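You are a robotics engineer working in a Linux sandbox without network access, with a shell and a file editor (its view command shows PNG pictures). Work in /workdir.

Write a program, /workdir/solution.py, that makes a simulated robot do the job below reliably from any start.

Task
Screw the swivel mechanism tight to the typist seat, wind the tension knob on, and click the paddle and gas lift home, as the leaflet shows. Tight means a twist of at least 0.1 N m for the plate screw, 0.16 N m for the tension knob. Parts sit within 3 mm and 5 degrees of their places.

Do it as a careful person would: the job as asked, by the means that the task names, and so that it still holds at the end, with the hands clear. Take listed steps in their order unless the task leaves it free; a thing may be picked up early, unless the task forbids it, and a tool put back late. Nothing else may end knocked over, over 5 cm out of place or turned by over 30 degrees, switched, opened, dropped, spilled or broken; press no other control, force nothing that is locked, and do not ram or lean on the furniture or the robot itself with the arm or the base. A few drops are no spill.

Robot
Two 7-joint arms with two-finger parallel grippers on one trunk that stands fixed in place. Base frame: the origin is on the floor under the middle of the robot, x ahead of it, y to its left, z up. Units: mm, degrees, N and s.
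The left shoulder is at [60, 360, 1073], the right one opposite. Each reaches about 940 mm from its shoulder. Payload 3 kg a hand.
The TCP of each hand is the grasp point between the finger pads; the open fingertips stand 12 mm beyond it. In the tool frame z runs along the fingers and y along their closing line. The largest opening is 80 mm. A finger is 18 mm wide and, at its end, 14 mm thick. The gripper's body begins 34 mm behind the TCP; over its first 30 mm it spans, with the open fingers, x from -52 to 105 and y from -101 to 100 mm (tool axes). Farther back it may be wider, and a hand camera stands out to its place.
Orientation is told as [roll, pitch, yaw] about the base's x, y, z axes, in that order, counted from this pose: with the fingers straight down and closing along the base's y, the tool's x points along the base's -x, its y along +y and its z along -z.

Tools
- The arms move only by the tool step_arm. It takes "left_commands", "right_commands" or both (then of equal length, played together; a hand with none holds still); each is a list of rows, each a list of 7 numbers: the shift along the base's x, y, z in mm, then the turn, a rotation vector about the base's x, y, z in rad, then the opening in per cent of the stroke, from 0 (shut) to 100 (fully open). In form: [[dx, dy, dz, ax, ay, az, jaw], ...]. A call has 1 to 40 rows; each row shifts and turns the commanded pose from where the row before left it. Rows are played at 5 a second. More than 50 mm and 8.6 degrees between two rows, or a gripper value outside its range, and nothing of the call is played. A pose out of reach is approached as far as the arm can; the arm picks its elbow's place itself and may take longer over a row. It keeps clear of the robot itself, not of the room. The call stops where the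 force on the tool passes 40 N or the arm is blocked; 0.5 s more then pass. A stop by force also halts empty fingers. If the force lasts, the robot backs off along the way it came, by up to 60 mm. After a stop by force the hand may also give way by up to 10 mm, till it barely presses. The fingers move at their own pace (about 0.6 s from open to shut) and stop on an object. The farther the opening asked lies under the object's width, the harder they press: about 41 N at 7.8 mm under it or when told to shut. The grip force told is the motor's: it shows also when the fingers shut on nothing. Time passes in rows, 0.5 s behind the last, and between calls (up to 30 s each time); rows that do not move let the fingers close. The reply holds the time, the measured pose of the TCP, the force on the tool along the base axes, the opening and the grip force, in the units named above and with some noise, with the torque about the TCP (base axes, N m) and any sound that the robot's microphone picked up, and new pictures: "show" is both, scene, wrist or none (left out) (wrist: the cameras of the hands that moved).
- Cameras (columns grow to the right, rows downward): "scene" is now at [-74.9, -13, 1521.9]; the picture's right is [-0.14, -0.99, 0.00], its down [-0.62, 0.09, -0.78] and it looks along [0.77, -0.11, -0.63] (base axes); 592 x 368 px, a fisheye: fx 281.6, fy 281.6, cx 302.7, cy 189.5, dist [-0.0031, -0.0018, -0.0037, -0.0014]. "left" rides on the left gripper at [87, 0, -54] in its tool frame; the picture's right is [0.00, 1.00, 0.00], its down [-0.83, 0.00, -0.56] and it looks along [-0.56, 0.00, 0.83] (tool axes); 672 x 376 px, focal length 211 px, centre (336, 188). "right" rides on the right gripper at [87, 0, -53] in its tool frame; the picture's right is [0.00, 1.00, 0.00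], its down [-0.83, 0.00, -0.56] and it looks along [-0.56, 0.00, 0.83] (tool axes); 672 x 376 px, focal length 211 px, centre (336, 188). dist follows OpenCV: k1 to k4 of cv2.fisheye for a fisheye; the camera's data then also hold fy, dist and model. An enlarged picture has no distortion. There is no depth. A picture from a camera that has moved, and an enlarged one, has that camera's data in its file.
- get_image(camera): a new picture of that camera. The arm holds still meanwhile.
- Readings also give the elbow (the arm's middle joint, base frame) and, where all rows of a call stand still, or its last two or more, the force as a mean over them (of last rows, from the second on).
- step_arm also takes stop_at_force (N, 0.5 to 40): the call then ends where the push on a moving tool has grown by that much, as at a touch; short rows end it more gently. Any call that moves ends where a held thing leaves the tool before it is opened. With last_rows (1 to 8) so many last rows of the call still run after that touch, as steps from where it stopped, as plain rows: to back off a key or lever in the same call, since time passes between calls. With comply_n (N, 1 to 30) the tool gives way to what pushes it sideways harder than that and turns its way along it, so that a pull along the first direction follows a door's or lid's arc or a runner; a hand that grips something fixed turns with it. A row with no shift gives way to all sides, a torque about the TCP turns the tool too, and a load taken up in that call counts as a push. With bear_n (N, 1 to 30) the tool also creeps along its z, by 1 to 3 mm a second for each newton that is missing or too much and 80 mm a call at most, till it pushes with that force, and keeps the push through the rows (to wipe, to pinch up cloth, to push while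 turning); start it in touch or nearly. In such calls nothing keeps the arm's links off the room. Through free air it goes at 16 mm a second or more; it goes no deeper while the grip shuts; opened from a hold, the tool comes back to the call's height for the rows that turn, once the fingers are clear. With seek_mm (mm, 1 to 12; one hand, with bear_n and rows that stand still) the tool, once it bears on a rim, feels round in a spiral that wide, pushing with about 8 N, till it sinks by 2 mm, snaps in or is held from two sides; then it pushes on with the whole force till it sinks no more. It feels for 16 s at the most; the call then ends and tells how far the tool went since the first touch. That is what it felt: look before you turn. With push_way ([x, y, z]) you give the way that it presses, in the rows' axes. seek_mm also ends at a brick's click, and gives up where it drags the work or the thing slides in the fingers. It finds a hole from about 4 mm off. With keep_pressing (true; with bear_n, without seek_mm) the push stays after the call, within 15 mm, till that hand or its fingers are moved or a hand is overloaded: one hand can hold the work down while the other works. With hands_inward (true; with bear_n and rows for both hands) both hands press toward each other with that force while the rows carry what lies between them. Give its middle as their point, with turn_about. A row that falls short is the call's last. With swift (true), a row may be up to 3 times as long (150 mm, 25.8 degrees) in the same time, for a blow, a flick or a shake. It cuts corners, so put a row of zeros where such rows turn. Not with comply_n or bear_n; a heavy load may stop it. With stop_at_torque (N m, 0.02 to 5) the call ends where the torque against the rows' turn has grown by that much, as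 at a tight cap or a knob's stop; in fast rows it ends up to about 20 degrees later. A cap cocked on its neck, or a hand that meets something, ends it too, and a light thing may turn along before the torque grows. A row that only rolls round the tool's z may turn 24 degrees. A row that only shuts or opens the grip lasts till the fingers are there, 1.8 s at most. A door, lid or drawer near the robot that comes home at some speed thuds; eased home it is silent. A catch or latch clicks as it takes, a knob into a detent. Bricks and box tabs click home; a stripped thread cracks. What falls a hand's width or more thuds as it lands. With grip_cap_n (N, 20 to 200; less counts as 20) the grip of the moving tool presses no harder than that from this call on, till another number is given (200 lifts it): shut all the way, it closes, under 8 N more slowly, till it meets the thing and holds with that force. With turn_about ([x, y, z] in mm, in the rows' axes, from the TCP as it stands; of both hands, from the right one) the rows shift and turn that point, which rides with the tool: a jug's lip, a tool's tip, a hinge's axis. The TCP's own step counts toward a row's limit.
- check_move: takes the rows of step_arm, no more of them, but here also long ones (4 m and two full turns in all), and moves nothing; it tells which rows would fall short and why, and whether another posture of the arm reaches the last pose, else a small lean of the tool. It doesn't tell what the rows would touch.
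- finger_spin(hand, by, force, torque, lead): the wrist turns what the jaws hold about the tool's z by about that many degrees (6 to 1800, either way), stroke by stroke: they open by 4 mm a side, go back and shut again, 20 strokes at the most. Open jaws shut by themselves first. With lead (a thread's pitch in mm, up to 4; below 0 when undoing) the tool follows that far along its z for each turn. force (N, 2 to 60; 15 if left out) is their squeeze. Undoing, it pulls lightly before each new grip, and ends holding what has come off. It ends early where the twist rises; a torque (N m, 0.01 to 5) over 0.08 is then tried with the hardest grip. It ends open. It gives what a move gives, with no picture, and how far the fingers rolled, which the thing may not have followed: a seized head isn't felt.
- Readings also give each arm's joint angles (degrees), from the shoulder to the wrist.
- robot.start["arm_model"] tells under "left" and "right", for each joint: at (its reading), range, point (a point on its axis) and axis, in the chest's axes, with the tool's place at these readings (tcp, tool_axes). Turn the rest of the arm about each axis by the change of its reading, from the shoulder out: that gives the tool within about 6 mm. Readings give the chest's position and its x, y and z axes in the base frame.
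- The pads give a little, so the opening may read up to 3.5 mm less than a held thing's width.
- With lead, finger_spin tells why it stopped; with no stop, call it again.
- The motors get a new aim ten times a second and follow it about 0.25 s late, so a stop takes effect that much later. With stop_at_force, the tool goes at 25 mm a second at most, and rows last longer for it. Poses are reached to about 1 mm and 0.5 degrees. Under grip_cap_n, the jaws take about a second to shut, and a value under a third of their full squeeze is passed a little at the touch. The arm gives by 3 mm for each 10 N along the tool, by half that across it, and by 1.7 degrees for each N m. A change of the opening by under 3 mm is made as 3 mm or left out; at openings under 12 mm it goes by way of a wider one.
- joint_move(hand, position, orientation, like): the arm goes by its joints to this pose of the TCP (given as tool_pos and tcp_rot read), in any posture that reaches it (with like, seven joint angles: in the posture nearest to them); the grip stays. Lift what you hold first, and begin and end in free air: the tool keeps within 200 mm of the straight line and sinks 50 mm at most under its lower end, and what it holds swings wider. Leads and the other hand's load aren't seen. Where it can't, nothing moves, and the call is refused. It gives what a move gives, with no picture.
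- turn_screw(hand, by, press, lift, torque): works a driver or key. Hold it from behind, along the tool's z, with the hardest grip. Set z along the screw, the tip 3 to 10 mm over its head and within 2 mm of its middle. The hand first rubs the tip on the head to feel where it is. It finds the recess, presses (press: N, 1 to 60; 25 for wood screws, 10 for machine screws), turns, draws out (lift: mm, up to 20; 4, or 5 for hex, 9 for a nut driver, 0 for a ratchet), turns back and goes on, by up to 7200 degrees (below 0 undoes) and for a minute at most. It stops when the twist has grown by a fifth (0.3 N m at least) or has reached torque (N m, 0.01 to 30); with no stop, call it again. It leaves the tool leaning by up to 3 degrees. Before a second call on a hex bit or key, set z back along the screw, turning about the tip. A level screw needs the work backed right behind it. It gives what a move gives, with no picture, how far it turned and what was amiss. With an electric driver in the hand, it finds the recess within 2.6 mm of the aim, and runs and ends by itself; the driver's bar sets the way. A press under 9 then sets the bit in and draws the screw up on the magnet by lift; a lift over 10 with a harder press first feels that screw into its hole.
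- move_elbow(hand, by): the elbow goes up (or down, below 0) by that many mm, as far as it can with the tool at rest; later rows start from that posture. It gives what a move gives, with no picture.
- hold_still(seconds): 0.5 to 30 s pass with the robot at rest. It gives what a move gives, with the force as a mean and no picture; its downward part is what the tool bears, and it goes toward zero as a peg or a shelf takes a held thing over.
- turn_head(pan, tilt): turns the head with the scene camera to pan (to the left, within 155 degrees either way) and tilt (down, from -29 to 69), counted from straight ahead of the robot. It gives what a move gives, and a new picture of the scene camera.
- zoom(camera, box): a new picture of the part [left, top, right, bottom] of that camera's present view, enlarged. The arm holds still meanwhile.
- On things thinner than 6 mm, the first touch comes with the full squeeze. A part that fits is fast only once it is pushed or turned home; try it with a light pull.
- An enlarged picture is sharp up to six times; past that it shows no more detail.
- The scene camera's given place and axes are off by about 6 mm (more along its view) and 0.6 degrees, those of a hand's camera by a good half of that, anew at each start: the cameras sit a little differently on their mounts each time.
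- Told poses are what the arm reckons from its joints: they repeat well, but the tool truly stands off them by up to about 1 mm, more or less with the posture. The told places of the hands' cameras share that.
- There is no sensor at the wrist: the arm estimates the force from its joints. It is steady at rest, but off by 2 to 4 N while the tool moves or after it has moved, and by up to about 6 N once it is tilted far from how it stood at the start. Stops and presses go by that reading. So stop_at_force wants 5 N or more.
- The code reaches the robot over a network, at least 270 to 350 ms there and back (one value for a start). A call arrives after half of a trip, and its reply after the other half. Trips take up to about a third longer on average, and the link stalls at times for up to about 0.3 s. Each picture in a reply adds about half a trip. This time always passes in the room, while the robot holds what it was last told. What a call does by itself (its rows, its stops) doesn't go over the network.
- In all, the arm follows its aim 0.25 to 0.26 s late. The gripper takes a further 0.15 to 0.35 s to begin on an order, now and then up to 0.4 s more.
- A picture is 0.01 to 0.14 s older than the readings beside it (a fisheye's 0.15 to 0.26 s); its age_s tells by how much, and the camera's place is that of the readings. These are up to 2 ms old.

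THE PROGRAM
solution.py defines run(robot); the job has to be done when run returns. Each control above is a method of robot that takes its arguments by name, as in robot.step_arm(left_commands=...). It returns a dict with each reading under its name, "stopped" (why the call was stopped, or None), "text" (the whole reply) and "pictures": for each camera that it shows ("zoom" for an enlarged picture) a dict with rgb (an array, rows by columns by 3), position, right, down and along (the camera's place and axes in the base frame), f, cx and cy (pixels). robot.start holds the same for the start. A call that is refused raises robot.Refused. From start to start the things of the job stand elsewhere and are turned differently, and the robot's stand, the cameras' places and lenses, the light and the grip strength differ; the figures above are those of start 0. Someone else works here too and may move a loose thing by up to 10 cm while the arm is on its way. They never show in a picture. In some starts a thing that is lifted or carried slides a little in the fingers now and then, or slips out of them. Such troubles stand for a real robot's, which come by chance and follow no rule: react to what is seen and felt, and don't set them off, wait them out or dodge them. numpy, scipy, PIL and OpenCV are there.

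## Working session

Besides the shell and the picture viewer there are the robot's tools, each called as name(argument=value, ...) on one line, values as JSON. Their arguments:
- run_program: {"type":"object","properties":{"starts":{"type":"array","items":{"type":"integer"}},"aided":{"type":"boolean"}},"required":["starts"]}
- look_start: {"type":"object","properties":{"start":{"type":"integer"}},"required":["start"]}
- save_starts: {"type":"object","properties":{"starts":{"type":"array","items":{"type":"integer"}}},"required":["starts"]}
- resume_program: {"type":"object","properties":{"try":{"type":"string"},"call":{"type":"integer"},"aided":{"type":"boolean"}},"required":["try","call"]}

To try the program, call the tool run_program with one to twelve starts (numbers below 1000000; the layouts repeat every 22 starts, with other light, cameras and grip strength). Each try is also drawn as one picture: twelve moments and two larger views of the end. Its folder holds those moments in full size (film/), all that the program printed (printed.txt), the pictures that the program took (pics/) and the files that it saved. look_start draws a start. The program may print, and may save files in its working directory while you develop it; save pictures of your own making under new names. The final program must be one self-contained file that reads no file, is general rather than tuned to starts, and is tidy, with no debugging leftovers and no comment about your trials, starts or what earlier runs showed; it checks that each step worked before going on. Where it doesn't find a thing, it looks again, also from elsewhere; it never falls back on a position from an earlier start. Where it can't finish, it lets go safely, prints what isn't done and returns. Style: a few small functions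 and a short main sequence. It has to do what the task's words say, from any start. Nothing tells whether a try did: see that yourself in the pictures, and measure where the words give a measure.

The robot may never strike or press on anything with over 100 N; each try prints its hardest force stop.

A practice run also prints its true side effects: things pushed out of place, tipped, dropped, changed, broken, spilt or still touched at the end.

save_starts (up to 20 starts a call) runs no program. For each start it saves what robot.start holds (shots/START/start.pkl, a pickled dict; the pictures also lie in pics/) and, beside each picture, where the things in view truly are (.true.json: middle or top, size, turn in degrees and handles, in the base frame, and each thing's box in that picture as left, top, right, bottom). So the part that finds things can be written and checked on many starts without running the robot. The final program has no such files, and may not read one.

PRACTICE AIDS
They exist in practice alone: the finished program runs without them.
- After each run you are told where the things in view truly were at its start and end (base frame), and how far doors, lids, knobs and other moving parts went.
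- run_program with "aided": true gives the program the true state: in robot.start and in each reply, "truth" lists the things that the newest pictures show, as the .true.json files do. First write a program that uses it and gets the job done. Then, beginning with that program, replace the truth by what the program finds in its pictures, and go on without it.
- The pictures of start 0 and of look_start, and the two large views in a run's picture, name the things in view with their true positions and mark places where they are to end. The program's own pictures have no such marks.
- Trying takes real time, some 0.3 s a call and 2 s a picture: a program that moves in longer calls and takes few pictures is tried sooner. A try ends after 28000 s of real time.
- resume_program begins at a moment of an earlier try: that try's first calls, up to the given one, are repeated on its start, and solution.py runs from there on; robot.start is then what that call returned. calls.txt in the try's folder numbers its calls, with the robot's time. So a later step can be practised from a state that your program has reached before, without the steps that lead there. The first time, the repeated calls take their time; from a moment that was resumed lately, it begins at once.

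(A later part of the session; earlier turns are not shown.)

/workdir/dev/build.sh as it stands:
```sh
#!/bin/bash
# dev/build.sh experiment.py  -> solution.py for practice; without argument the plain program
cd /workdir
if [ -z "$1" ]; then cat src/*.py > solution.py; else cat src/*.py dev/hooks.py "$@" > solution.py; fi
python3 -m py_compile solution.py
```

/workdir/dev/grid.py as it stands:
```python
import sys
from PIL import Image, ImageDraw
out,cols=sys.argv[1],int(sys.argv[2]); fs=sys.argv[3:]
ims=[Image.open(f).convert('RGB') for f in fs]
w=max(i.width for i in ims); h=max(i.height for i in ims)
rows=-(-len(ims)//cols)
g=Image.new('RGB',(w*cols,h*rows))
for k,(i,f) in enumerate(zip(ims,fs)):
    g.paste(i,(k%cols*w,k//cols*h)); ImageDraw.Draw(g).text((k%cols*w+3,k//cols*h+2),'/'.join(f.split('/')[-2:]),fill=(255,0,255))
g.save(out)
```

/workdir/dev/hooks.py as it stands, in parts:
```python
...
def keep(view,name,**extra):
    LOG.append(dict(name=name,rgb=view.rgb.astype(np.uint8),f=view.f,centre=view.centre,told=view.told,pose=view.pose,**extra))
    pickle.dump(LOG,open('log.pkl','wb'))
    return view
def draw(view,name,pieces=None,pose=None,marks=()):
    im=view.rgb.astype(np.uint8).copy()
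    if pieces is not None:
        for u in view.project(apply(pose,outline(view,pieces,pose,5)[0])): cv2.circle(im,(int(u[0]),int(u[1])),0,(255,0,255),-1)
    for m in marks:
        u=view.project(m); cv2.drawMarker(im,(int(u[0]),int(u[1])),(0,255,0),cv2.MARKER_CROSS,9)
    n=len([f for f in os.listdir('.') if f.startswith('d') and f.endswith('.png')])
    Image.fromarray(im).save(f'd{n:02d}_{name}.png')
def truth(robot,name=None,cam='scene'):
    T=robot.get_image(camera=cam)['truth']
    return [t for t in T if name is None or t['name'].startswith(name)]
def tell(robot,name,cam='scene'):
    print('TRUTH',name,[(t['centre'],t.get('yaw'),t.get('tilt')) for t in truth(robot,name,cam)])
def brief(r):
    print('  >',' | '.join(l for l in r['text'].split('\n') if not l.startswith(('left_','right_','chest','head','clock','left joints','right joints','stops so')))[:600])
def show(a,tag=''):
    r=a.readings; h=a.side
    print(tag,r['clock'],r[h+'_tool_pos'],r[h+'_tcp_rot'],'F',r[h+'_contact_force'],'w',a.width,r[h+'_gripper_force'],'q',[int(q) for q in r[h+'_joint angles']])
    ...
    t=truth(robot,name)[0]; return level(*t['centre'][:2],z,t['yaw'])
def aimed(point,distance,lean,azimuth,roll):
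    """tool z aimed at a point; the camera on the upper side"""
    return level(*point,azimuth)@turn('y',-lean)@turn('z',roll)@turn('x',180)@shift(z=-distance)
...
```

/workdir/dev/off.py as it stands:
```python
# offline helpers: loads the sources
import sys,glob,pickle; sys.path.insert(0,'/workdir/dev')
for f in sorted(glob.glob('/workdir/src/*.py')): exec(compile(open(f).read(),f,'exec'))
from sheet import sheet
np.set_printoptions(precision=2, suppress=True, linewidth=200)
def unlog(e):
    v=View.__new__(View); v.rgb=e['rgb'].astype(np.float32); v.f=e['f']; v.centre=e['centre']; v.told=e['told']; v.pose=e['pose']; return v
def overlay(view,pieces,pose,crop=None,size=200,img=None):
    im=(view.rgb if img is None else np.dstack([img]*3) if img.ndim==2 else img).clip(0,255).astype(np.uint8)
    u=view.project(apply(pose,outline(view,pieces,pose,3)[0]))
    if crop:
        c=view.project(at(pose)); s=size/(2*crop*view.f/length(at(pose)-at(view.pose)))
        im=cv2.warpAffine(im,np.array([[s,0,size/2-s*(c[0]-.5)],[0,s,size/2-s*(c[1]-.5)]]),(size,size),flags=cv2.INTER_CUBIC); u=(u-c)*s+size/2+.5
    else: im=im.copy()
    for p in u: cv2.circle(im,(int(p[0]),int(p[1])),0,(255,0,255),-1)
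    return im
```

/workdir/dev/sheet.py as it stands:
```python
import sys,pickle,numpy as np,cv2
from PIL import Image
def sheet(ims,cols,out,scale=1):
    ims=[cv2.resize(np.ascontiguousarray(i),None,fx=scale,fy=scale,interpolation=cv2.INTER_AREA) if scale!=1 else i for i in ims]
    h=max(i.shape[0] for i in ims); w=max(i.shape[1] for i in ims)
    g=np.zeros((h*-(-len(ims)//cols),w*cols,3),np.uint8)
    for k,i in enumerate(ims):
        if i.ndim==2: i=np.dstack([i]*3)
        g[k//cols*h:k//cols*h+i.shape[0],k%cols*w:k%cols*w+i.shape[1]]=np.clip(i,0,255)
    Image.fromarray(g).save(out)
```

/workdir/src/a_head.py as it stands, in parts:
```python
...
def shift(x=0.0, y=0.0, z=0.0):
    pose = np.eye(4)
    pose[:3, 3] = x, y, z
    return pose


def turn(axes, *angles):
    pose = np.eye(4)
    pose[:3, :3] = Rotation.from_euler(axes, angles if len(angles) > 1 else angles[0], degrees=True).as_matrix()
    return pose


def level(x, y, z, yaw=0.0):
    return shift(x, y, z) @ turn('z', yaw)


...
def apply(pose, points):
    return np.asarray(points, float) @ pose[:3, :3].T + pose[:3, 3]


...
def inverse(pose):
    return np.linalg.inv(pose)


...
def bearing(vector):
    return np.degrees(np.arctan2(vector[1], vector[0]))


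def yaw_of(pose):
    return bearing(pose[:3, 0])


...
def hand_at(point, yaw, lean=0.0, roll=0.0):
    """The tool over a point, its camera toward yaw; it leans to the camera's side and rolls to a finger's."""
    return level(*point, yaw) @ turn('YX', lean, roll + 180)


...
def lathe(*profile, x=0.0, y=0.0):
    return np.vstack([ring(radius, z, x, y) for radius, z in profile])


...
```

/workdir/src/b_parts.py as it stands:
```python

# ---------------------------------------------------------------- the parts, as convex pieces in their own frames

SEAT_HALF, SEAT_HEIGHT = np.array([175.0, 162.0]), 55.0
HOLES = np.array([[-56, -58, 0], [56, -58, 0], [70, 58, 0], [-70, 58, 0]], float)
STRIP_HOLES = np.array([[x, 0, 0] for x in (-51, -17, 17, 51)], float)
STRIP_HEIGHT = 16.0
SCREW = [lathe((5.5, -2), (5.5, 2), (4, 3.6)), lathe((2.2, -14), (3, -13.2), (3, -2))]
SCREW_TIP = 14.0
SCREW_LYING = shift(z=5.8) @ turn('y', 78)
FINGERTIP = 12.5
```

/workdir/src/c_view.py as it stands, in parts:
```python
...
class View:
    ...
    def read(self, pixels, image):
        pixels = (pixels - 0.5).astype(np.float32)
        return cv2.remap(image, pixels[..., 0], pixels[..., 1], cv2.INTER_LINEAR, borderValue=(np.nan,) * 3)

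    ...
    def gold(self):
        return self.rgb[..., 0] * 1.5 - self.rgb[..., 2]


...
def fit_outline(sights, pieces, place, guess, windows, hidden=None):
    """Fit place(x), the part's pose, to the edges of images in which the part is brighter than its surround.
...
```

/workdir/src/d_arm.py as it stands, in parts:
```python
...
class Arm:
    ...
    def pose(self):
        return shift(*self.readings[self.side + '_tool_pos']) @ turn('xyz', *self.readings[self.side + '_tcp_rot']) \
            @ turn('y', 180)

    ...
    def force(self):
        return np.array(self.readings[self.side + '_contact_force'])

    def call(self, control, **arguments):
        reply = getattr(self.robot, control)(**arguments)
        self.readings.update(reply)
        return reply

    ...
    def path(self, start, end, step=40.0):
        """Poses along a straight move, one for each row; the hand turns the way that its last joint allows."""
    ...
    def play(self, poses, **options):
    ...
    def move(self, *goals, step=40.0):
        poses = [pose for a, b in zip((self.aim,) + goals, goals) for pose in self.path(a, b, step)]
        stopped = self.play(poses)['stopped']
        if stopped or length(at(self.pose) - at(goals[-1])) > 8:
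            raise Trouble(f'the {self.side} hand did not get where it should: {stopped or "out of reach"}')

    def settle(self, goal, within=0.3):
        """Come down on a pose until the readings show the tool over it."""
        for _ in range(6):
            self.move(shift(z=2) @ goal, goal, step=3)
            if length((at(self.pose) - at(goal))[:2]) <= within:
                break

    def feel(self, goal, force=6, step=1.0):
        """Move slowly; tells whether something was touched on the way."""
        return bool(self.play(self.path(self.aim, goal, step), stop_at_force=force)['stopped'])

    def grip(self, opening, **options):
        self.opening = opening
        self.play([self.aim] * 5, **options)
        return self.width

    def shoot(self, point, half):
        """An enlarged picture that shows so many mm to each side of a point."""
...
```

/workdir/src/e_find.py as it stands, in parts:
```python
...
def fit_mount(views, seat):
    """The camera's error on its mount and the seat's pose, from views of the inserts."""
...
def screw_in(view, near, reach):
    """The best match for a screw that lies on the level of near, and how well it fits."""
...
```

```bash
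cd /workdir; python3 - <<'E'
s=open('dev/hooks.py').read()
s=s[:s.index('def aimed(')]+'''def aimed(point,distance,lean,azimuth,spin):
    return hand_at(point,azimuth+180,lean)@turn('z',spin)@shift(z=-distance)
def calib(arm,seat):
    az=bearing(at(seat)-arm.shoulder); views=[]
    for lean,daz,roll,dist in ((25,0,0,170),(25,0,70,170),(40,35,40,170),(25,0,-70,170),(40,-35,-40,170),(15,0,0,110)):
        arm.play(arm.path(arm.aim,aimed(at(seat),dist,lean,az+daz,roll))); views.append(arm.shoot(at(seat),105))
    arm.mount,seat,e=fit_mount(views,seat)
    print('mount',arm.side,at(arm.mount),Rotation.from_matrix(arm.mount[:3,:3]).as_rotvec(degrees=True),at(seat),round(yaw_of(seat),2),round(e,3))
    return seat
def save(**k): pickle.dump(k,open('/tmp/state.pkl','wb'))
def look_pose(point,distance,yaw,lean):
    """camera at this distance from the point, which is in the middle of its view"""
    return hand_at(point,yaw,lean)@shift(*-apply(CAMERA,[0,0,distance]))
'''
open('dev/hooks.py','w').write(s)
E
cat > dev/e10.py <<'E'
def run(robot):
    R=dict(robot.start); left,right=Arm(robot,'left',R),Arm(robot,'right',R)
    left.move(hand_at((350,450,1150),180))
    T=truth(robot); seat=level(*[t for t in T if t['name']=='typist seat'][0]['centre'][:2],795,[t for t in T if t['name']=='typist seat'][0]['yaw'])
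    seat=calib(right,seat); a=right
    p=np.array([579,-351,740.])
    a.move(hand_at(p+[0,0,200],180)); a.move(look_pose(p,150,180,15))
    v=keep(a.shoot(p,25),'bench'); screw,sc,sh=screw_in(v,p,15); draw(v,'bench',SCREW,screw); print(at(screw),sc,sh)
    head=bearing(screw[:3,2]); print('head dir',head)
    g=hand_at([*apply(screw,[0,0,0])[:2],740+FINGERTIP+1.2],head)
    a.opening=26; a.move(shift(z=60)@g,shift(z=5)@g); a.move(g,step=2); show(a,'down')
    print('w',a.grip(0,grip_cap_n=20)); show(a,'grip')
    a.move(shift(z=110)@g); draw(keep(a.shoot(apply(a.pose,[0,0,6]),20),'held'),'held')
    spot=apply(seat,[-90,-162+30,0]); out=yaw_of(seat)-90
    d=hand_at(spot+[0,0,FINGERTIP+1.6],out)
    a.move(shift(z=55)@d,shift(z=5)@d); a.move(d,step=2); show(a,'lay'); a.grip(26)
    a.move(shift(z=60)@d)
    a.move(look_pose(spot,130,out,15))
    v=keep(a.shoot(spot,25),'seat'); screw,sc,sh=screw_in(v,spot,15); draw(v,'seat',SCREW,screw); print(at(screw),spot,sc,sh)
    head=bearing(screw[:3,2]); print('head dir',head)
    lean=72
    hand=hand_at((0,0,0),head+180,-lean)
    g=shift(*at(screw)[:2],spot[2]+1.2)@shift(*-apply(hand,[-9,0,12.5]))@hand@shift(z=3)
    g[2,3]=spot[2]+1.2-apply(hand,[-9,0,12.5])[2]
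    a.move(hand_at(spot+[-50,0,150],head+180,0)); show(a,'turned')
    a.move(shift(-50,0,80)@g); show(a,'leaned')
    a.move(shift(z=25)@g); show(a,'over')
    v=keep(a.shoot(at(screw),20),'over'); draw(v,'over',SCREW,screw)
    a.move(shift(z=4)@g,step=5); print(a.feel(g)); show(a,'at')
    v=keep(a.shoot(at(screw),20),'at'); draw(v,'at',SCREW,screw)
    print('w',a.grip(0,grip_cap_n=200)); show(a,'grip')
    inhand=inverse(a.pose)@screw; print(inhand)
    v=keep(a.shoot(at(screw),20),'gripped'); draw(v,'gripped',SCREW,screw)
    a.move(shift(z=100)@g)
    a.move(hand_at(spot+[50,0,80],head+180,0))
    v=keep(a.shoot(apply(a.pose@inhand,[0,0,-5]),20),'held2'); draw(v,'held2',SCREW,a.pose@inhand)
    tell(robot,'plate','right')
    save(seat=seat,mount=a.mount,inhand=inhand)
E
dev/build.sh dev/e10.py
```

```text
(no output)
```

run_program(starts=[0], aided=true)

```text
start 0: the program ran to its end; ended at 75 s after 41 calls; force stops 0; side effects: ts screw2 is still touched; picture: runs/013_start0/film.png
truly, at the start (base frame, mm): typist seat middle [781.0, -90.0, 767.0], turned -90.0 degrees; swivel mechanism middle [672.0, 225.0, 770.0], turned 93.0 degrees; plate screw middle [659.0, -526.0, 744.0], turned -157.0 degrees; plate screw middle [725.0, -443.0, 744.0], turned 134.0 degrees; plate screw middle [579.0, -351.0, 744.0], turned -137.0 degrees; plate screw middle [584.0, -174.0, 744.0], turned -163.0 degrees; tension knob middle [833.0, 153.0, 754.0], turned 145.0 degrees; lever paddle middle [816.0, 296.0, 750.0], turned -133.0 degrees; short gas lift middle [786.0, -383.0, 765.0], turned 2.0 degrees; electric cross screwdriver middle [855.0, -362.0, 899.0], turned -90.0 degrees
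truly, at the end (base frame, mm): typist seat middle [781.0, -90.0, 767.0], turned -90.0 degrees; swivel mechanism middle [672.0, 225.0, 770.0], turned 93.0 degrees; plate screw middle [659.0, -526.0, 744.0], turned -157.0 degrees; plate screw middle [725.0, -443.0, 744.0], turned 134.0 degrees; plate screw middle [697.0, 2.0, 860.0], turned -15.0 degrees; plate screw middle [584.0, -174.0, 744.0], turned -163.0 degrees; tension knob middle [833.0, 153.0, 754.0], turned 145.0 degrees; lever paddle middle [816.0, 296.0, 750.0], turned -133.0 degrees; short gas lift middle [786.0, -383.0, 765.0], turned 2.0 degrees; way bar (green end pushed in: it drives in; red: o middle [850.0, -362.0, 848.0], slid to 5.0 (shut -5.0, open 5.0); electric cross screwdriver middle [855.0, -362.0, 899.0], turned -90.0 degrees; electric cross screwdriver shaft middle [856.0, -362.0, 795.0], turned to -0.0 degrees (shut 0.0, open 360.0); leaflet middle [1116.0, -84.0, 873.0], turned -88.0 degrees
truly, parts that move: way bar (green end pushed in: it drives in; red: o slides from -5 (shut) to 5 (open) mm: 5 at the start, 5 to 5 on the way, 5 at the end; electric cross screwdriver shaft turns from 0 (shut) to 360 (open) degrees: -0 at the start, -0 to -0 on the way, -0 at the end
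mount right [ 3.55  4.47 -2.38] [ 0.09 -0.17  0.03] [781.65 -87.82 794.39] -90.25 0.075
[ 578.62 -344.12  745.8 ] 0.14013644 0.7692307692307693
head dir 91.71142371236196
down 34.8 [578.2, -344.2, 753.3] [-0.1, -0.1, -88.2] F [0.0, 2.4, -0.4] w 25.8 0.1 q [13, 31, -9, 130, 15, 18, 78]
w 9.8
grip 37.6 [578.2, -344.2, 753.6] [-0.1, -0.1, -88.3] F [0.3, 2.4, 0.1] w 9.8 22.3 q [13, 31, -9, 130, 15, 18, 78]
lay 45.2 [650.6, 1.9, 808.6] [-0.2, 0.3, -0.2] F [0.9, 1.4, 1.8] w 9.8 21.1 q [27, 45, 5, 91, -5, 43, 34]
[651.43   2.57 800.19] [650.03   2.74 794.39] 0.21227771 0.8717948717948718
head dir -177.33471820704005
turned 56.6 [599.4, 2.6, 945.8] [0.1, 0.0, -177.5] F [0.1, 2.0, 0.3] w 25.8 0.0 q [-2, 32, 41, 101, -25, 55, -133]
leaned 59.6 [595.8, 2.7, 888.4] [0.4, 71.8, -177.0] F [-0.5, 2.7, 1.1] w 25.8 0.1 q [25, 28, 15, 122, -131, 54, -28]
over 60.8 [645.2, 3.1, 833.0] [0.6, 71.8, -177.0] F [0.4, 2.4, 0.7] w 25.8 0.0 q [25, 39, 13, 112, -136, 54, -27]
False
at 65.2 [645.1, 2.9, 807.6] [0.5, 71.7, -177.0] F [0.3, 1.1, 1.0] w 25.8 0.1 q [25, 43, 13, 110, -137, 55, -26]
w 9.6
grip 68.2 [645.1, 2.9, 807.6] [0.5, 71.7, -177.0] F [0.3, 1.1, 1.1] w 9.6 41.4 q [25, 43, 13, 110, -137, 55, -26]
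[[-0.99 -0.   -0.11 -5.05]
 [-0.    1.    0.    0.59]
 [ 0.11  0.   -0.99  8.32]
 [ 0.    0.    0.    1.  ]]
TRUTH plate [([659.0, -526.0, 744.0], -157.0, 77), ([725.0, -443.0, 744.0], 134.0, 78), ([697.0, 2.0, 860.0], -15.0, 8), ([584.0, -174.0, 744.0], -163.0, 78)]
```

```bash
cd /workdir; python3 dev/grid.py my/a.png 2 runs/013_start0/d*.png; tail -22 runs/013_start0/calls.txt | tr '\n' ';'
```

```text
20 37.6 s step_arm;21 39.2 s step_arm;22 39.6 s zoom;23 43.6 s step_arm;24 45.2 s step_arm;25 47.2 s step_arm;26 48.5 s step_arm;27 49.8 s step_arm;28 50.1 s zoom;29 56.6 s step_arm;30 59.6 s step_arm;31 60.8 s step_arm;32 61.2 s zoom;33 63.4 s step_arm;34 65.2 s step_arm;35 65.6 s zoom;36 68.2 s step_arm;37 68.6 s zoom;38 70.4 s step_arm;39 73.4 s step_arm;40 73.7 s zoom;41 74.4 s get_image;
```

View /workdir/my/a.png

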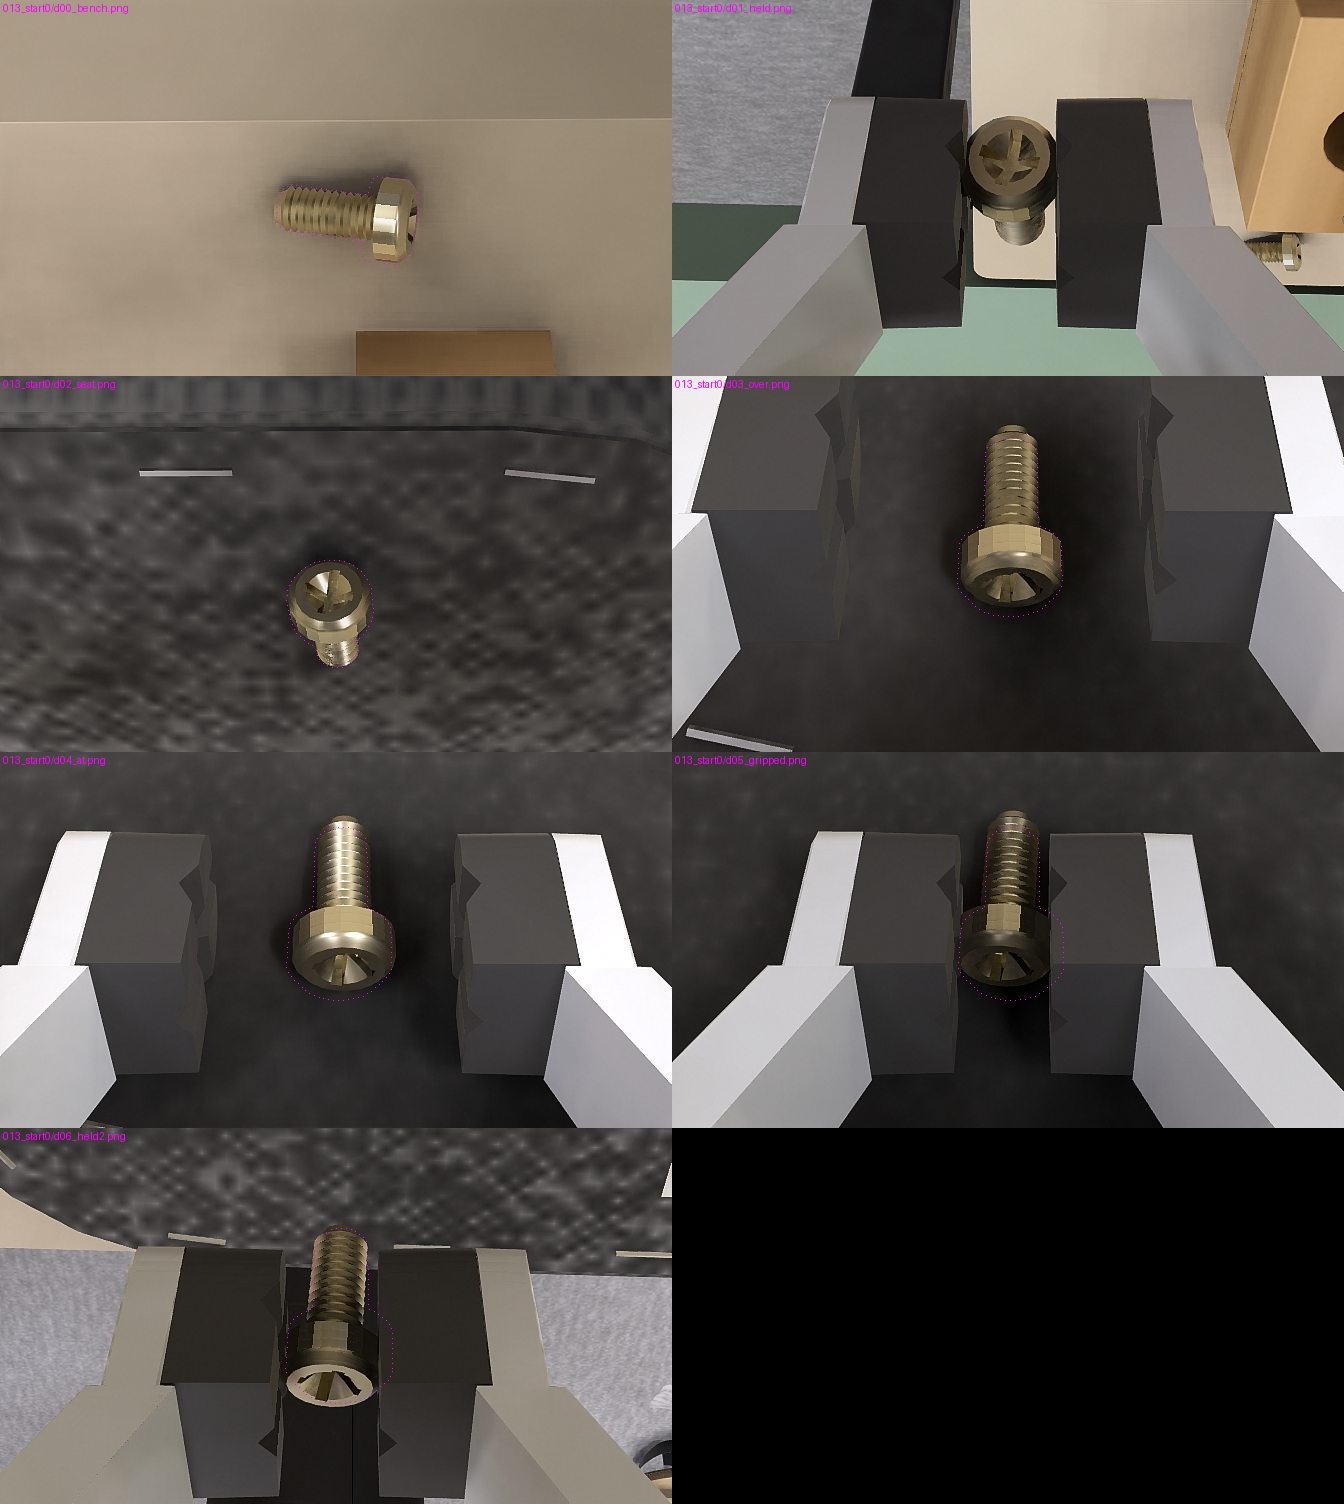

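```bash
cd /workdir; ls -la /tmp/state.pkl runs/013_start0/; python3 - <<'E'
exec(open('dev/off.py').read())
L=pickle.load(open('runs/013_start0/log.pkl','rb'))
V={e['name']:unlog(e) for e in L}
ims=[]
def model(x): return [lathe((x[0],-2),(x[0],2),(x[1],x[2])), lathe((x[3]-.8,-x[4]),(x[3],-x[4]+.8),(x[3],-2))]
import itertools
def place(x): return level(x[0],x[1],x[2],x[3])@turn('y',x[4])
sights=[(V[n],np.log(V[n].gold().clip(0)+30)) for n in ('seat','over','at')]
for r,rs,tip in itertools.product((5,5.25,5.5),(2.7,3),(14,14.5)):
    P=model([r,r-1.4,3.2,rs,tip])
    x,sh=fit_outline(sights,P,place,(651.4,2.57,800,-177.3,78),(1.5,1,.6,.4))
    print(r,rs,tip,x,round(sh,2))
P=model([5.25,3.9,3.2,2.9,14]); x,sh=fit_outline(sights,P,place,(651.4,2.57,800,-177.3,78),(1.5,1,.6,.4))
sheet([overlay(v,P,place(x),14,440) for v,_ in sights],3,'my/a.png')
E
```

```text
-rw-r--r-- 1 agent agent  626 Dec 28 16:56 /tmp/state.pkl

runs/013_start0/:
total 8408
drwxr-xr-x  4 agent agent    4096 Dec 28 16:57 .
drwxr-xr-x 19 agent agent    4096 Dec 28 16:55 ..
-rw-r--r--  1 agent agent     715 Jan  1  1970 calls.txt
-rw-r--r--  1 agent agent  209901 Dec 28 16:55 d00_bench.png
-rw-r--r--  1 agent agent  260460 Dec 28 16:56 d01_held.png
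-rw-r--r--  1 agent agent  245596 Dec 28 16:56 d02_seat.png
-rw-r--r--  1 agent agent  232201 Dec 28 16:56 d03_over.png
-rw-r--r--  1 agent agent  234112 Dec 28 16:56 d04_at.png
-rw-r--r--  1 agent agent  229784 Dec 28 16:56 d05_gripped.png
-rw-r--r--  1 agent agent  285512 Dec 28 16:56 d06_held2.png
drwxr-xr-x  2 agent agent    4096 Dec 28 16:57 film
-rw-r--r--  1 agent agent 1535403 Jan  1  1970 film.png
-rw-r--r--  1 agent agent 5309423 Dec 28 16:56 log.pkl
drwxr-xr-x  2 agent agent    4096 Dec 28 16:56 pics
-rw-r--r--  1 agent agent    1469 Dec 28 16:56 printed.txt
-rw-r--r--  1 agent agent   24113 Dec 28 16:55 solution.py
5 2.7 14 [ 651.78    2.15  799.59 -174.77   84.71] 0.51
5 2.7 14.5 [ 651.9     2.22  799.56 -175.36   79.84] 0.59
5 3 14 [ 651.95    2.16  799.44 -175.56   79.4 ] 0.57
5 3 14.5 [ 651.96    2.16  799.42 -175.68   78.38] 0.68
5.25 2.7 14 [ 651.86    2.38  799.44 -176.71   85.33] 0.56
5.25 2.7 14.5 [ 651.83    2.37  799.63 -176.58   84.92] 0.51
5.25 3 14 [ 651.92    2.36  799.28 -176.89   83.89] 0.57
5.25 3 14.5 [ 652.11    2.37  799.11 -176.83   78.99] 0.6
5.5 2.7 14 [ 652.28    2.37  798.92 -176.32   90.28] 0.44
5.5 2.7 14.5 [ 651.99    2.34  799.25 -175.95   86.69] 0.53
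5.5 3 14 [ 652.53    2.29  797.44 -176.27   86.04] 0.58
5.5 3 14.5 [ 652.59    2.29  797.21 -176.27   85.5 ] 0.54
```

View /workdir/my/a.png

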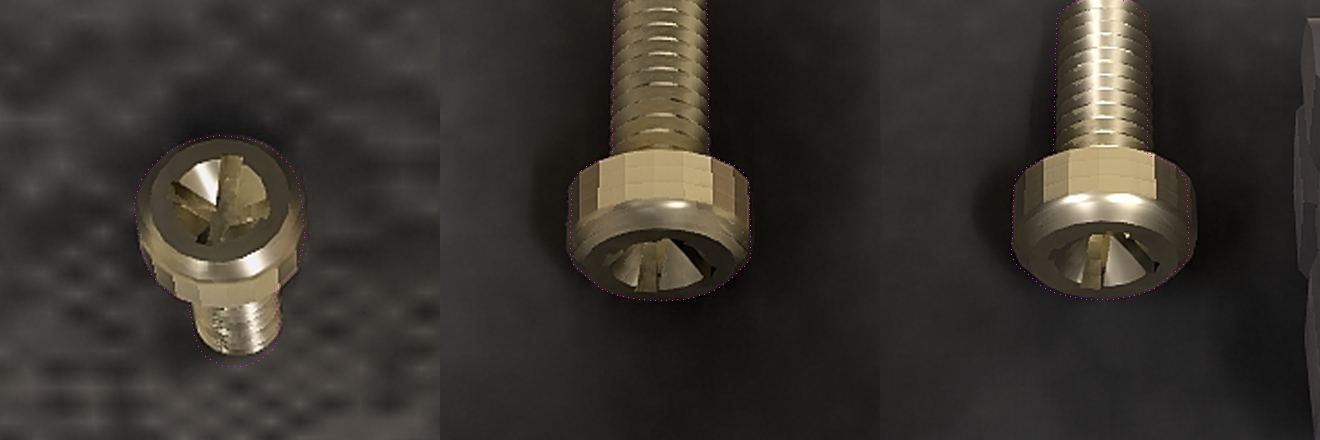

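```bash
cd /workdir; python3 - <<'E'
s=open('src/b_parts.py').read()
s=s.replace("SCREW = [lathe((5.5, -2), (5.5, 2), (4, 3.6)), lathe((2.2, -14), (3, -13.2), (3, -2))]","SCREW = [lathe((5.25, -2), (5.25, 2), (3.9, 3.1)), lathe((2.1, -14.7), (2.9, -13.7), (2.9, -2))]").replace("SCREW_TIP = 14.0","SCREW_TIP = 14.7").replace("shift(z=5.8)","shift(z=5.2)")
open('src/b_parts.py','w').write(s)
E
cat >> dev/hooks.py <<'E'
def resume(robot,path='/tmp/state.pkl'):
    R=dict(robot.hold_still(seconds=.5)); R['arm_model']=pickle.load(open('/workdir/shots/0/start.pkl','rb'))['arm_model']
    return Arm(robot,'left',R),Arm(robot,'right',R),pickle.load(open(path,'rb'))
E
cp /tmp/state.pkl /tmp/s013.pkl
cat > dev/e11.py <<'E'
def run(robot):
    left,a,S=resume(robot,'/tmp/s013.pkl'); seat=S['seat']; a.mount=S['mount']; inhand=S['inhand']; a.opening=0
    hole=apply(seat,HOLES[0]); print(hole)
    a.move(hand_at(hole+[0,0,50],0))
    v=keep(a.shoot(apply(a.pose@inhand,[0,0,-5]),20),'held')
    P=a.pose
    def place(x): return P@shift(x[0],x[1],x[2])@turn('y',x[3])@turn('x',x[4])
    x,sh=fit_outline([(v,np.log(v.gold().clip(0)+30))],SCREW,place,(-5,0,8.3,-174,0),(2,1.5,1,.6,.4)); print(x,sh)
    draw(v,'held',SCREW,place(x)); inhand=inverse(P)@place(x)
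    lean=-(180+x[3])
    h=hand_at((0,0,0),0,lean); print((h@inhand)[:3,2])
    if (h@inhand)[2,2]<.999: h=hand_at((0,0,0),0,-lean); print((h@inhand)[:3,2])
    g=shift(*hole-apply(h@inhand,[0,0,-SCREW_TIP]))@h
    a.move(shift(z=10)@g); a.settle(shift(z=1)@g); show(a,'over')
    v=keep(a.shoot(hole,20),'over'); draw(v,'over',SCREW,a.pose@inhand,[hole])
    for k in range(7):
        a.move(shift(z=-k)@g); show(a,f'{k}')
        if a.force[2]>6: break
    v=keep(a.shoot(hole,20),'in'); draw(v,'in',SCREW,a.pose@inhand,[hole])
    a.grip(22); v=keep(a.shoot(hole,20),'free'); draw(v,'free',marks=[hole]); tell(robot,'plate','right')
    a.move(shift(z=20)@a.aim)
    v=keep(a.shoot(hole,20),'free2'); draw(v,'free2',marks=[hole])
    save(seat=seat,mount=a.mount,inhand=inhand)
E
dev/build.sh dev/e11.py
```

```text
(no output)
```

resume_program(try="013_start0", call=41, aided=true)

```text
start 0: the program ran to its end; ended at 93 s after 17 calls; force stops 0; side effects: none; picture: runs/014_start0/film.png
truly, at the start (base frame, mm): typist seat middle [781.0, -90.0, 767.0], turned -90.0 degrees; swivel mechanism middle [672.0, 225.0, 770.0], turned 93.0 degrees; plate screw middle [659.0, -526.0, 744.0], turned -157.0 degrees; plate screw middle [725.0, -443.0, 744.0], turned 134.0 degrees; plate screw middle [579.0, -351.0, 744.0], turned -137.0 degrees; plate screw middle [584.0, -174.0, 744.0], turned -163.0 degrees; tension knob middle [833.0, 153.0, 754.0], turned 145.0 degrees; lever paddle middle [816.0, 296.0, 750.0], turned -133.0 degrees; short gas lift middle [786.0, -383.0, 765.0], turned 2.0 degrees; electric cross screwdriver middle [855.0, -362.0, 899.0], turned -90.0 degrees
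truly, at the end (base frame, mm): typist seat middle [781.0, -90.0, 767.0], turned -90.0 degrees; swivel mechanism middle [672.0, 225.0, 770.0], turned 93.0 degrees; plate screw middle [659.0, -526.0, 744.0], turned -157.0 degrees; plate screw middle [725.0, -443.0, 744.0], turned 134.0 degrees; plate screw middle [723.0, -34.0, 798.0], turned -20.0 degrees; plate screw middle [584.0, -174.0, 744.0], turned -163.0 degrees; tension knob middle [833.0, 153.0, 754.0], turned 145.0 degrees; lever paddle middle [816.0, 296.0, 750.0], turned -133.0 degrees; short gas lift middle [786.0, -383.0, 765.0], turned 2.0 degrees; way bar (green end pushed in: it drives in; red: o middle [850.0, -362.0, 848.0], slid to 5.0 (shut -5.0, open 5.0); electric cross screwdriver shaft middle [856.0, -362.0, 795.0], turned to -0.0 degrees (shut 0.0, open 360.0); electric cross screwdriver middle [855.0, -362.0, 899.0], turned -90.0 degrees; leaflet middle [1116.0, -84.0, 873.0], turned -88.0 degrees; cross screwdriver middle [855.0, -447.0, 841.0], turned -90.0 degrees
truly, parts that move: way bar (green end pushed in: it drives in; red: o slides from -5 (shut) to 5 (open) mm: 5 at the start, 5 to 5 on the way, 5 at the end; electric cross screwdriver shaft turns from 0 (shut) to 360 (open) degrees: -0 at the start, -0 to -0 on the way, -0 at the end
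[723.89 -31.57 794.39]
[  -0.73   -0.77    5.59 -181.02    4.34] 0.5983606557377049
[0.04 0.08 1.  ]
[-0.    0.08  1.  ]
over 80.8 [724.6, -31.5, 815.1] [-0.1, 1.1, 179.9] F [2.2, 1.5, 0.6] w 9.6 40.8 q [2, 58, 33, 75, -35, 55, -136]
0 82.6 [724.9, -31.5, 814.5] [-0.1, 1.1, 179.9] F [1.8, 3.3, 0.2] w 9.6 41.0 q [3, 58, 33, 75, -35, 55, -136]
1 83.8 [724.6, -31.5, 813.5] [-0.1, 1.1, 179.9] F [0.2, 2.5, 1.5] w 9.6 40.9 q [3, 58, 33, 75, -35, 55, -136]
2 84.8 [724.6, -31.5, 813.5] [-0.1, 1.2, 179.9] F [2.3, 2.6, 2.1] w 9.6 40.9 q [3, 58, 33, 75, -35, 54, -136]
3 85.9 [724.8, -30.8, 812.7] [0.0, 1.2, 179.9] F [1.2, 0.7, 3.7] w 9.6 41.2 q [3, 58, 33, 75, -35, 54, -136]
4 86.9 [724.8, -30.8, 812.6] [-0.1, 1.2, 179.9] F [0.5, 0.9, 6.7] w 9.6 41.0 q [3, 58, 33, 75, -35, 54, -136]
TRUTH plate [([659.0, -526.0, 744.0], -157.0, 77), ([725.0, -443.0, 744.0], 134.0, 78), ([723.0, -34.0, 798.0], -20.0, 0), ([584.0, -174.0, 744.0], -163.0, 78)]
```

```bash
cd /workdir; python3 dev/grid.py my/a.png 2 runs/014_start0/d*.png; tail -5 runs/014_start0/calls.txt | tr '\n' ';'
```

```text
54 90.3 s step_arm;55 90.7 s zoom;56 91.4 s get_image;57 92.7 s step_arm;58 93.0 s zoom;
```

View /workdir/my/a.png

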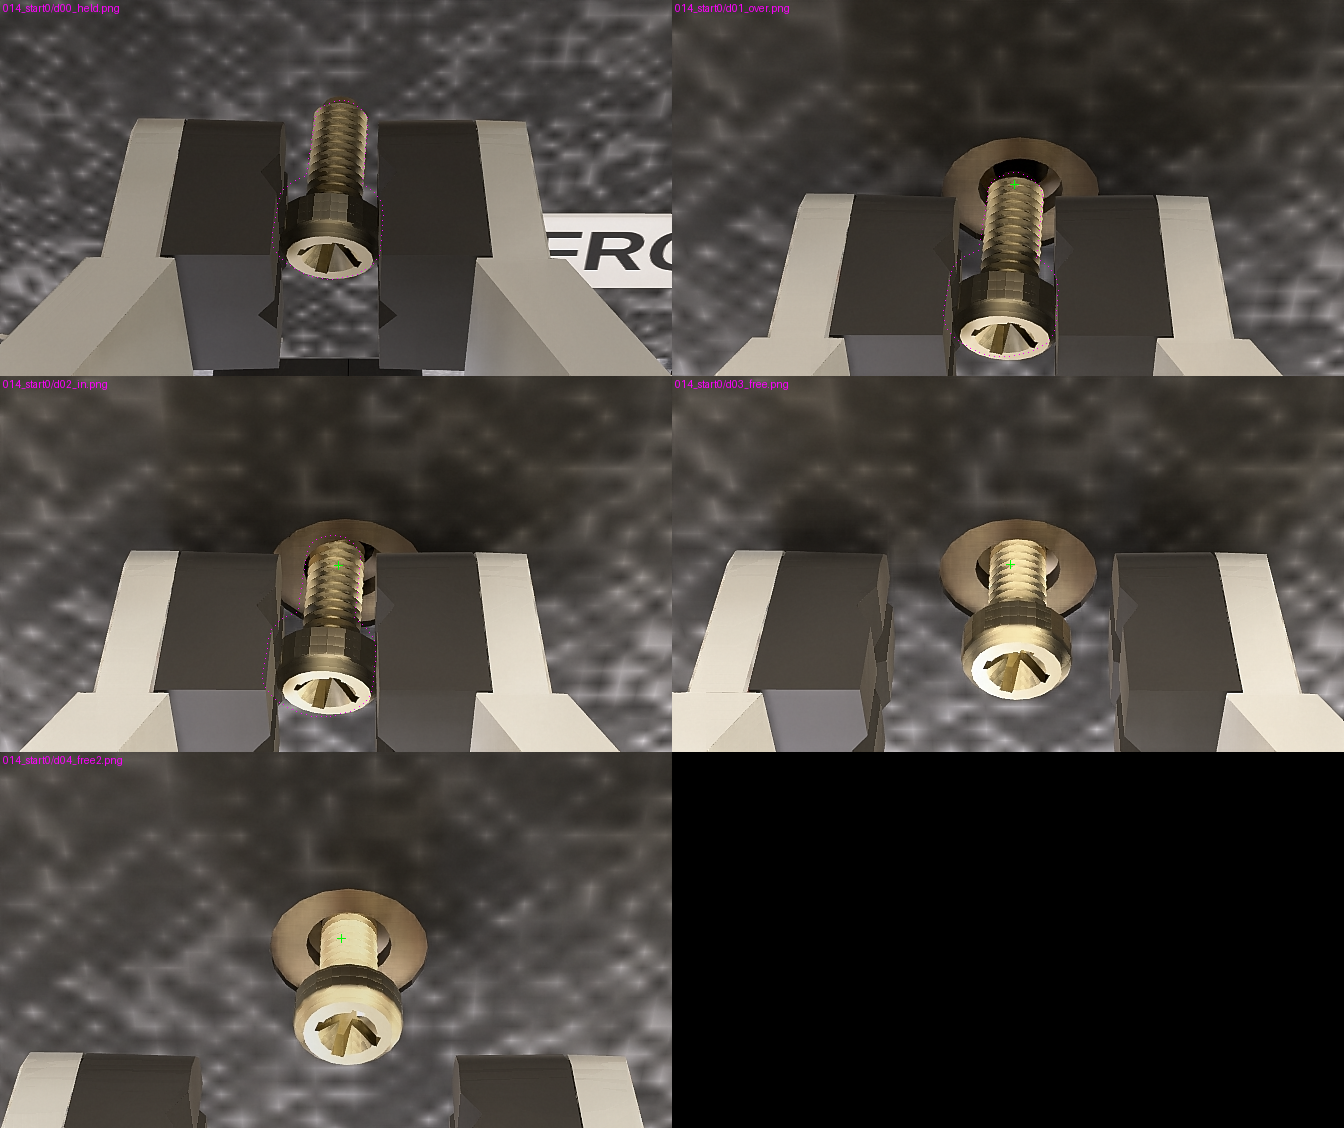

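```bash
cd /workdir; cat > dev/e12.py <<'E'
def run(robot):
    left,a,S=resume(robot,'/tmp/s013.pkl'); seat=S['seat']; a.mount=S['mount']; a.opening=22
    hole=apply(seat,HOLES[0])
    def head(tag):
        v=keep(a.shoot(hole+[0,0,5],20),tag)
        place=lambda x: shift(*hole+x)
        x,sh=fit_outline([(v,np.log(v.gold().clip(0)+30))],SCREW[:1],place,(0,.5,9),(2,1.5,1,.6,.4)); print(x,sh)
        draw(v,tag,SCREW[:1],place(x))
    a.move(hand_at(hole+[0,.5,40],180)); head('before')
    a.settle(hand_at(hole+[0,.5,7.6+12.5],180)); show(a,'at'); head('at')
    for k in range(3):
        r=a.use('finger_spin',by=1800,force=15,lead=1,torque=.15); brief(r); show(a,'spun')
        tell(robot,'plate','right'); draw(a.shoot(hole+[0,0,5],20),'spun')
E
dev/build.sh dev/e12.py
```

```text
(no output)
```

resume_program(try="014_start0", call=58, aided=true)

```text
start 0: the program ran to its end; ended at 319 s after 16 calls; force stops 0; side effects: none; picture: runs/015_start0/film.png
truly, at the start (base frame, mm): typist seat middle [781.0, -90.0, 767.0], turned -90.0 degrees; swivel mechanism middle [672.0, 225.0, 770.0], turned 93.0 degrees; plate screw middle [659.0, -526.0, 744.0], turned -157.0 degrees; plate screw middle [725.0, -443.0, 744.0], turned 134.0 degrees; plate screw middle [579.0, -351.0, 744.0], turned -137.0 degrees; plate screw middle [584.0, -174.0, 744.0], turned -163.0 degrees; tension knob middle [833.0, 153.0, 754.0], turned 145.0 degrees; lever paddle middle [816.0, 296.0, 750.0], turned -133.0 degrees; short gas lift middle [786.0, -383.0, 765.0], turned 2.0 degrees; electric cross screwdriver middle [855.0, -362.0, 899.0], turned -90.0 degrees
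truly, at the end (base frame, mm): typist seat middle [781.0, -90.0, 767.0], turned -90.0 degrees; swivel mechanism middle [672.0, 225.0, 770.0], turned 93.0 degrees; plate screw middle [723.0, -34.0, 793.0], turned 3.0 degrees; tension knob middle [833.0, 153.0, 754.0], turned 145.0 degrees; lever paddle middle [816.0, 296.0, 750.0], turned -133.0 degrees; short gas lift middle [786.0, -383.0, 765.0], turned 2.0 degrees; way bar (green end pushed in: it drives in; red: o middle [850.0, -362.0, 848.0], slid to 5.0 (shut -5.0, open 5.0); electric cross screwdriver middle [855.0, -362.0, 899.0], turned -90.0 degrees; leaflet middle [1116.0, -84.0, 873.0], turned -88.0 degrees; cross screwdriver middle [855.0, -447.0, 841.0], turned -90.0 degrees
truly, parts that move: way bar (green end pushed in: it drives in; red: o slides from -5 (shut) to 5 (open) mm: 5 at the start, 5 to 5 on the way, 5 at the end
[ 21.14  -1.89 -12.03] 0.6119402985074627
at 105.6 [723.7, -30.9, 814.6] [0.0, -0.1, 0.4] F [-0.6, 4.1, -1.8] w 22.4 0.2 q [24, 52, 3, 75, -3, 51, 27]
[19.88 -1.54 -5.84] 0.5735294117647058
  > fingers rolled: 990.0 | strokes: 7
spun 167.6 [722.8, -32.8, 811.4] [-0.4, 0.3, -91.5] F [0.8, 3.2, -0.1] w 17.6 0.0 q [36, 54, -13, 75, 14, 52, 110]
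TRUTH plate [([723.0, -33.0, 795.0], 74.0, 0)]
  > fingers rolled: 765.0 | strokes: 8 | stopped: it turns too hard, or the strokes slip, at about 0.14 N m
spun 246.4 [722.8, -32.2, 808.3] [-0.4, 0.5, 22.8] F [0.4, 1.7, 1.8] w 17.6 0.0 q [22, 53, 5, 75, -6, 51, 6]
TRUTH plate [([723.0, -34.0, 793.0], 3.0, 0)]
  > fingers rolled: 1010.0 | strokes: 7
spun 318.2 [723.3, -32.7, 808.3] [-0.6, 0.0, -87.8] F [0.2, 1.7, -0.8] w 17.2 0.0 q [36, 54, -13, 75, 14, 52, 106]
TRUTH plate [([723.0, -34.0, 793.0], 3.0, 0)]
```

```bash
cd /workdir; python3 dev/grid.py my/a.png 2 runs/015_start0/d*.png; tail -16 runs/015_start0/calls.txt | tr '\n' ';'
```

```text
59 94.5 s hold_still;60 100.0 s step_arm;61 100.4 s zoom;62 103.1 s step_arm;63 104.3 s step_arm;64 105.6 s step_arm;65 106.0 s zoom;66 167.6 s finger_spin;67 167.9 s get_image;68 168.4 s zoom;69 246.4 s finger_spin;70 246.7 s get_image;71 247.3 s zoom;72 318.2 s finger_spin;73 318.5 s get_image;74 319.0 s zoom;
```

View /workdir/my/a.png

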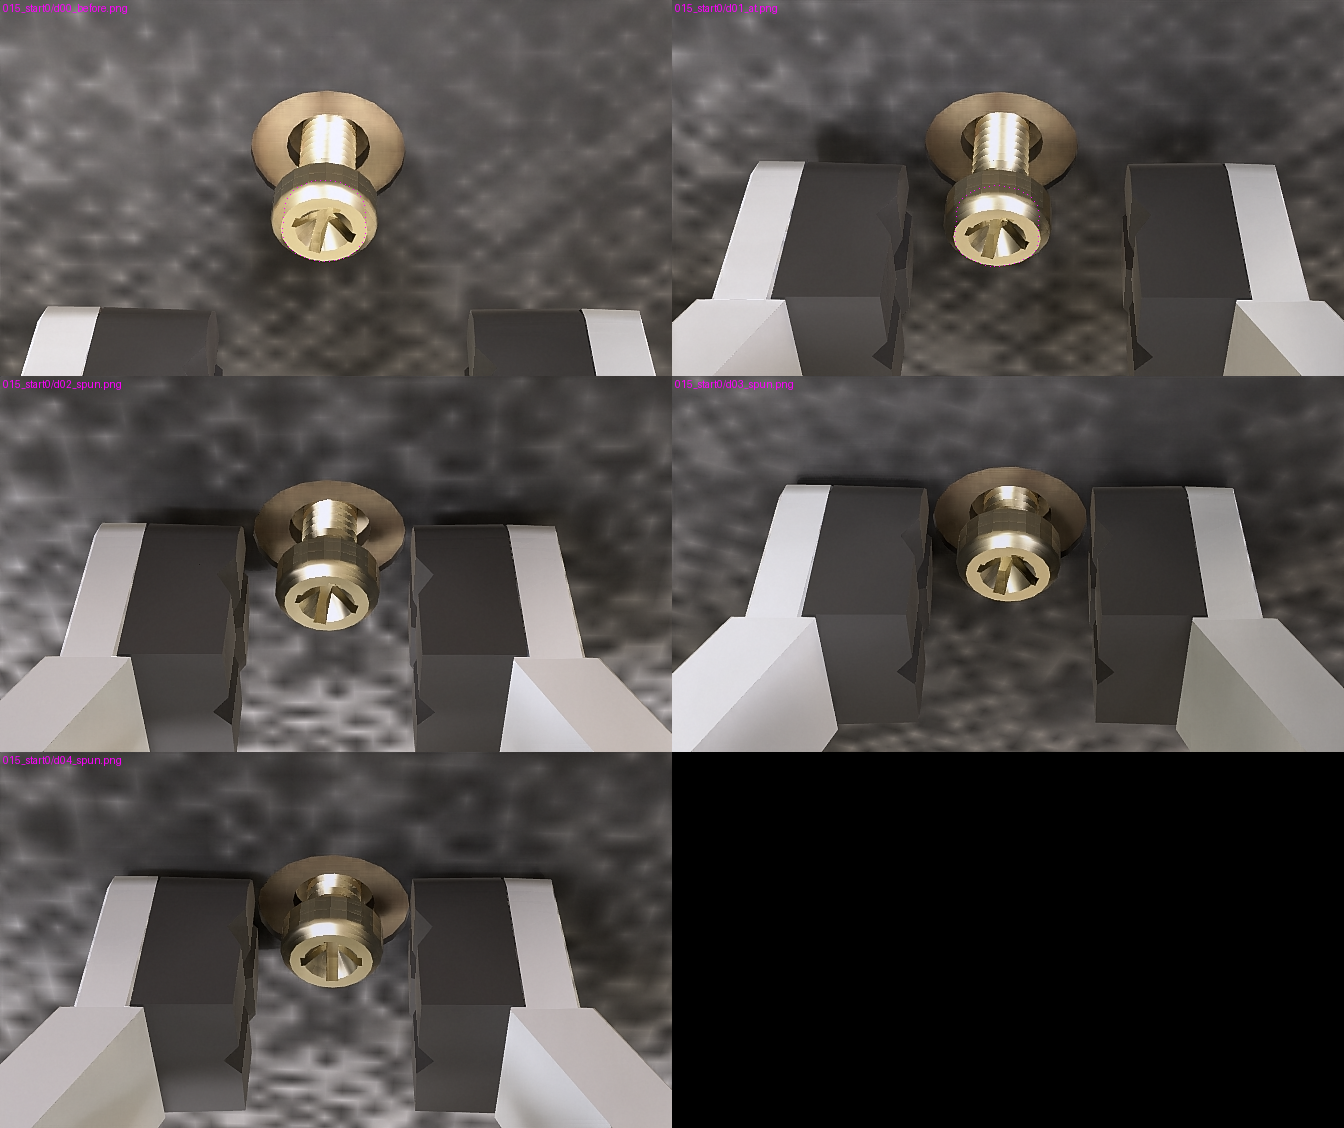

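```bash
cd /workdir; cat > dev/e13.py <<'E'
def run(robot):
    left,a,S=resume(robot,'/tmp/s013.pkl'); seat=S['seat']; a.mount=S['mount']; a.opening=22
    hole=apply(seat,HOLES[0])
    def tq(tag):
        r=a.call('hold_still',seconds=.5)
        print(tag,r['right_tcp_rot'][2],r['right_torque'],r['right_contact_force'],a.width,r['right_gripper_force'],[t['yaw'] for t in truth(robot,'plate','right')])
    g=hand_at([*at(a.pose)[:2],808.6],180+45); a.move(g); tq('open')
    a.grip(0); tq('shut')
    for k in range(1,9):
        a.move(g@turn('z',4*k),step=2); tq(k)
    g=g@turn('z',32)
    for k in range(1,9):
        a.move(g@turn('z',-5*k),step=2); tq(-k)
    a.grip(22); tq('open')
E
dev/build.sh dev/e13.py
```

```text
(no output)
```

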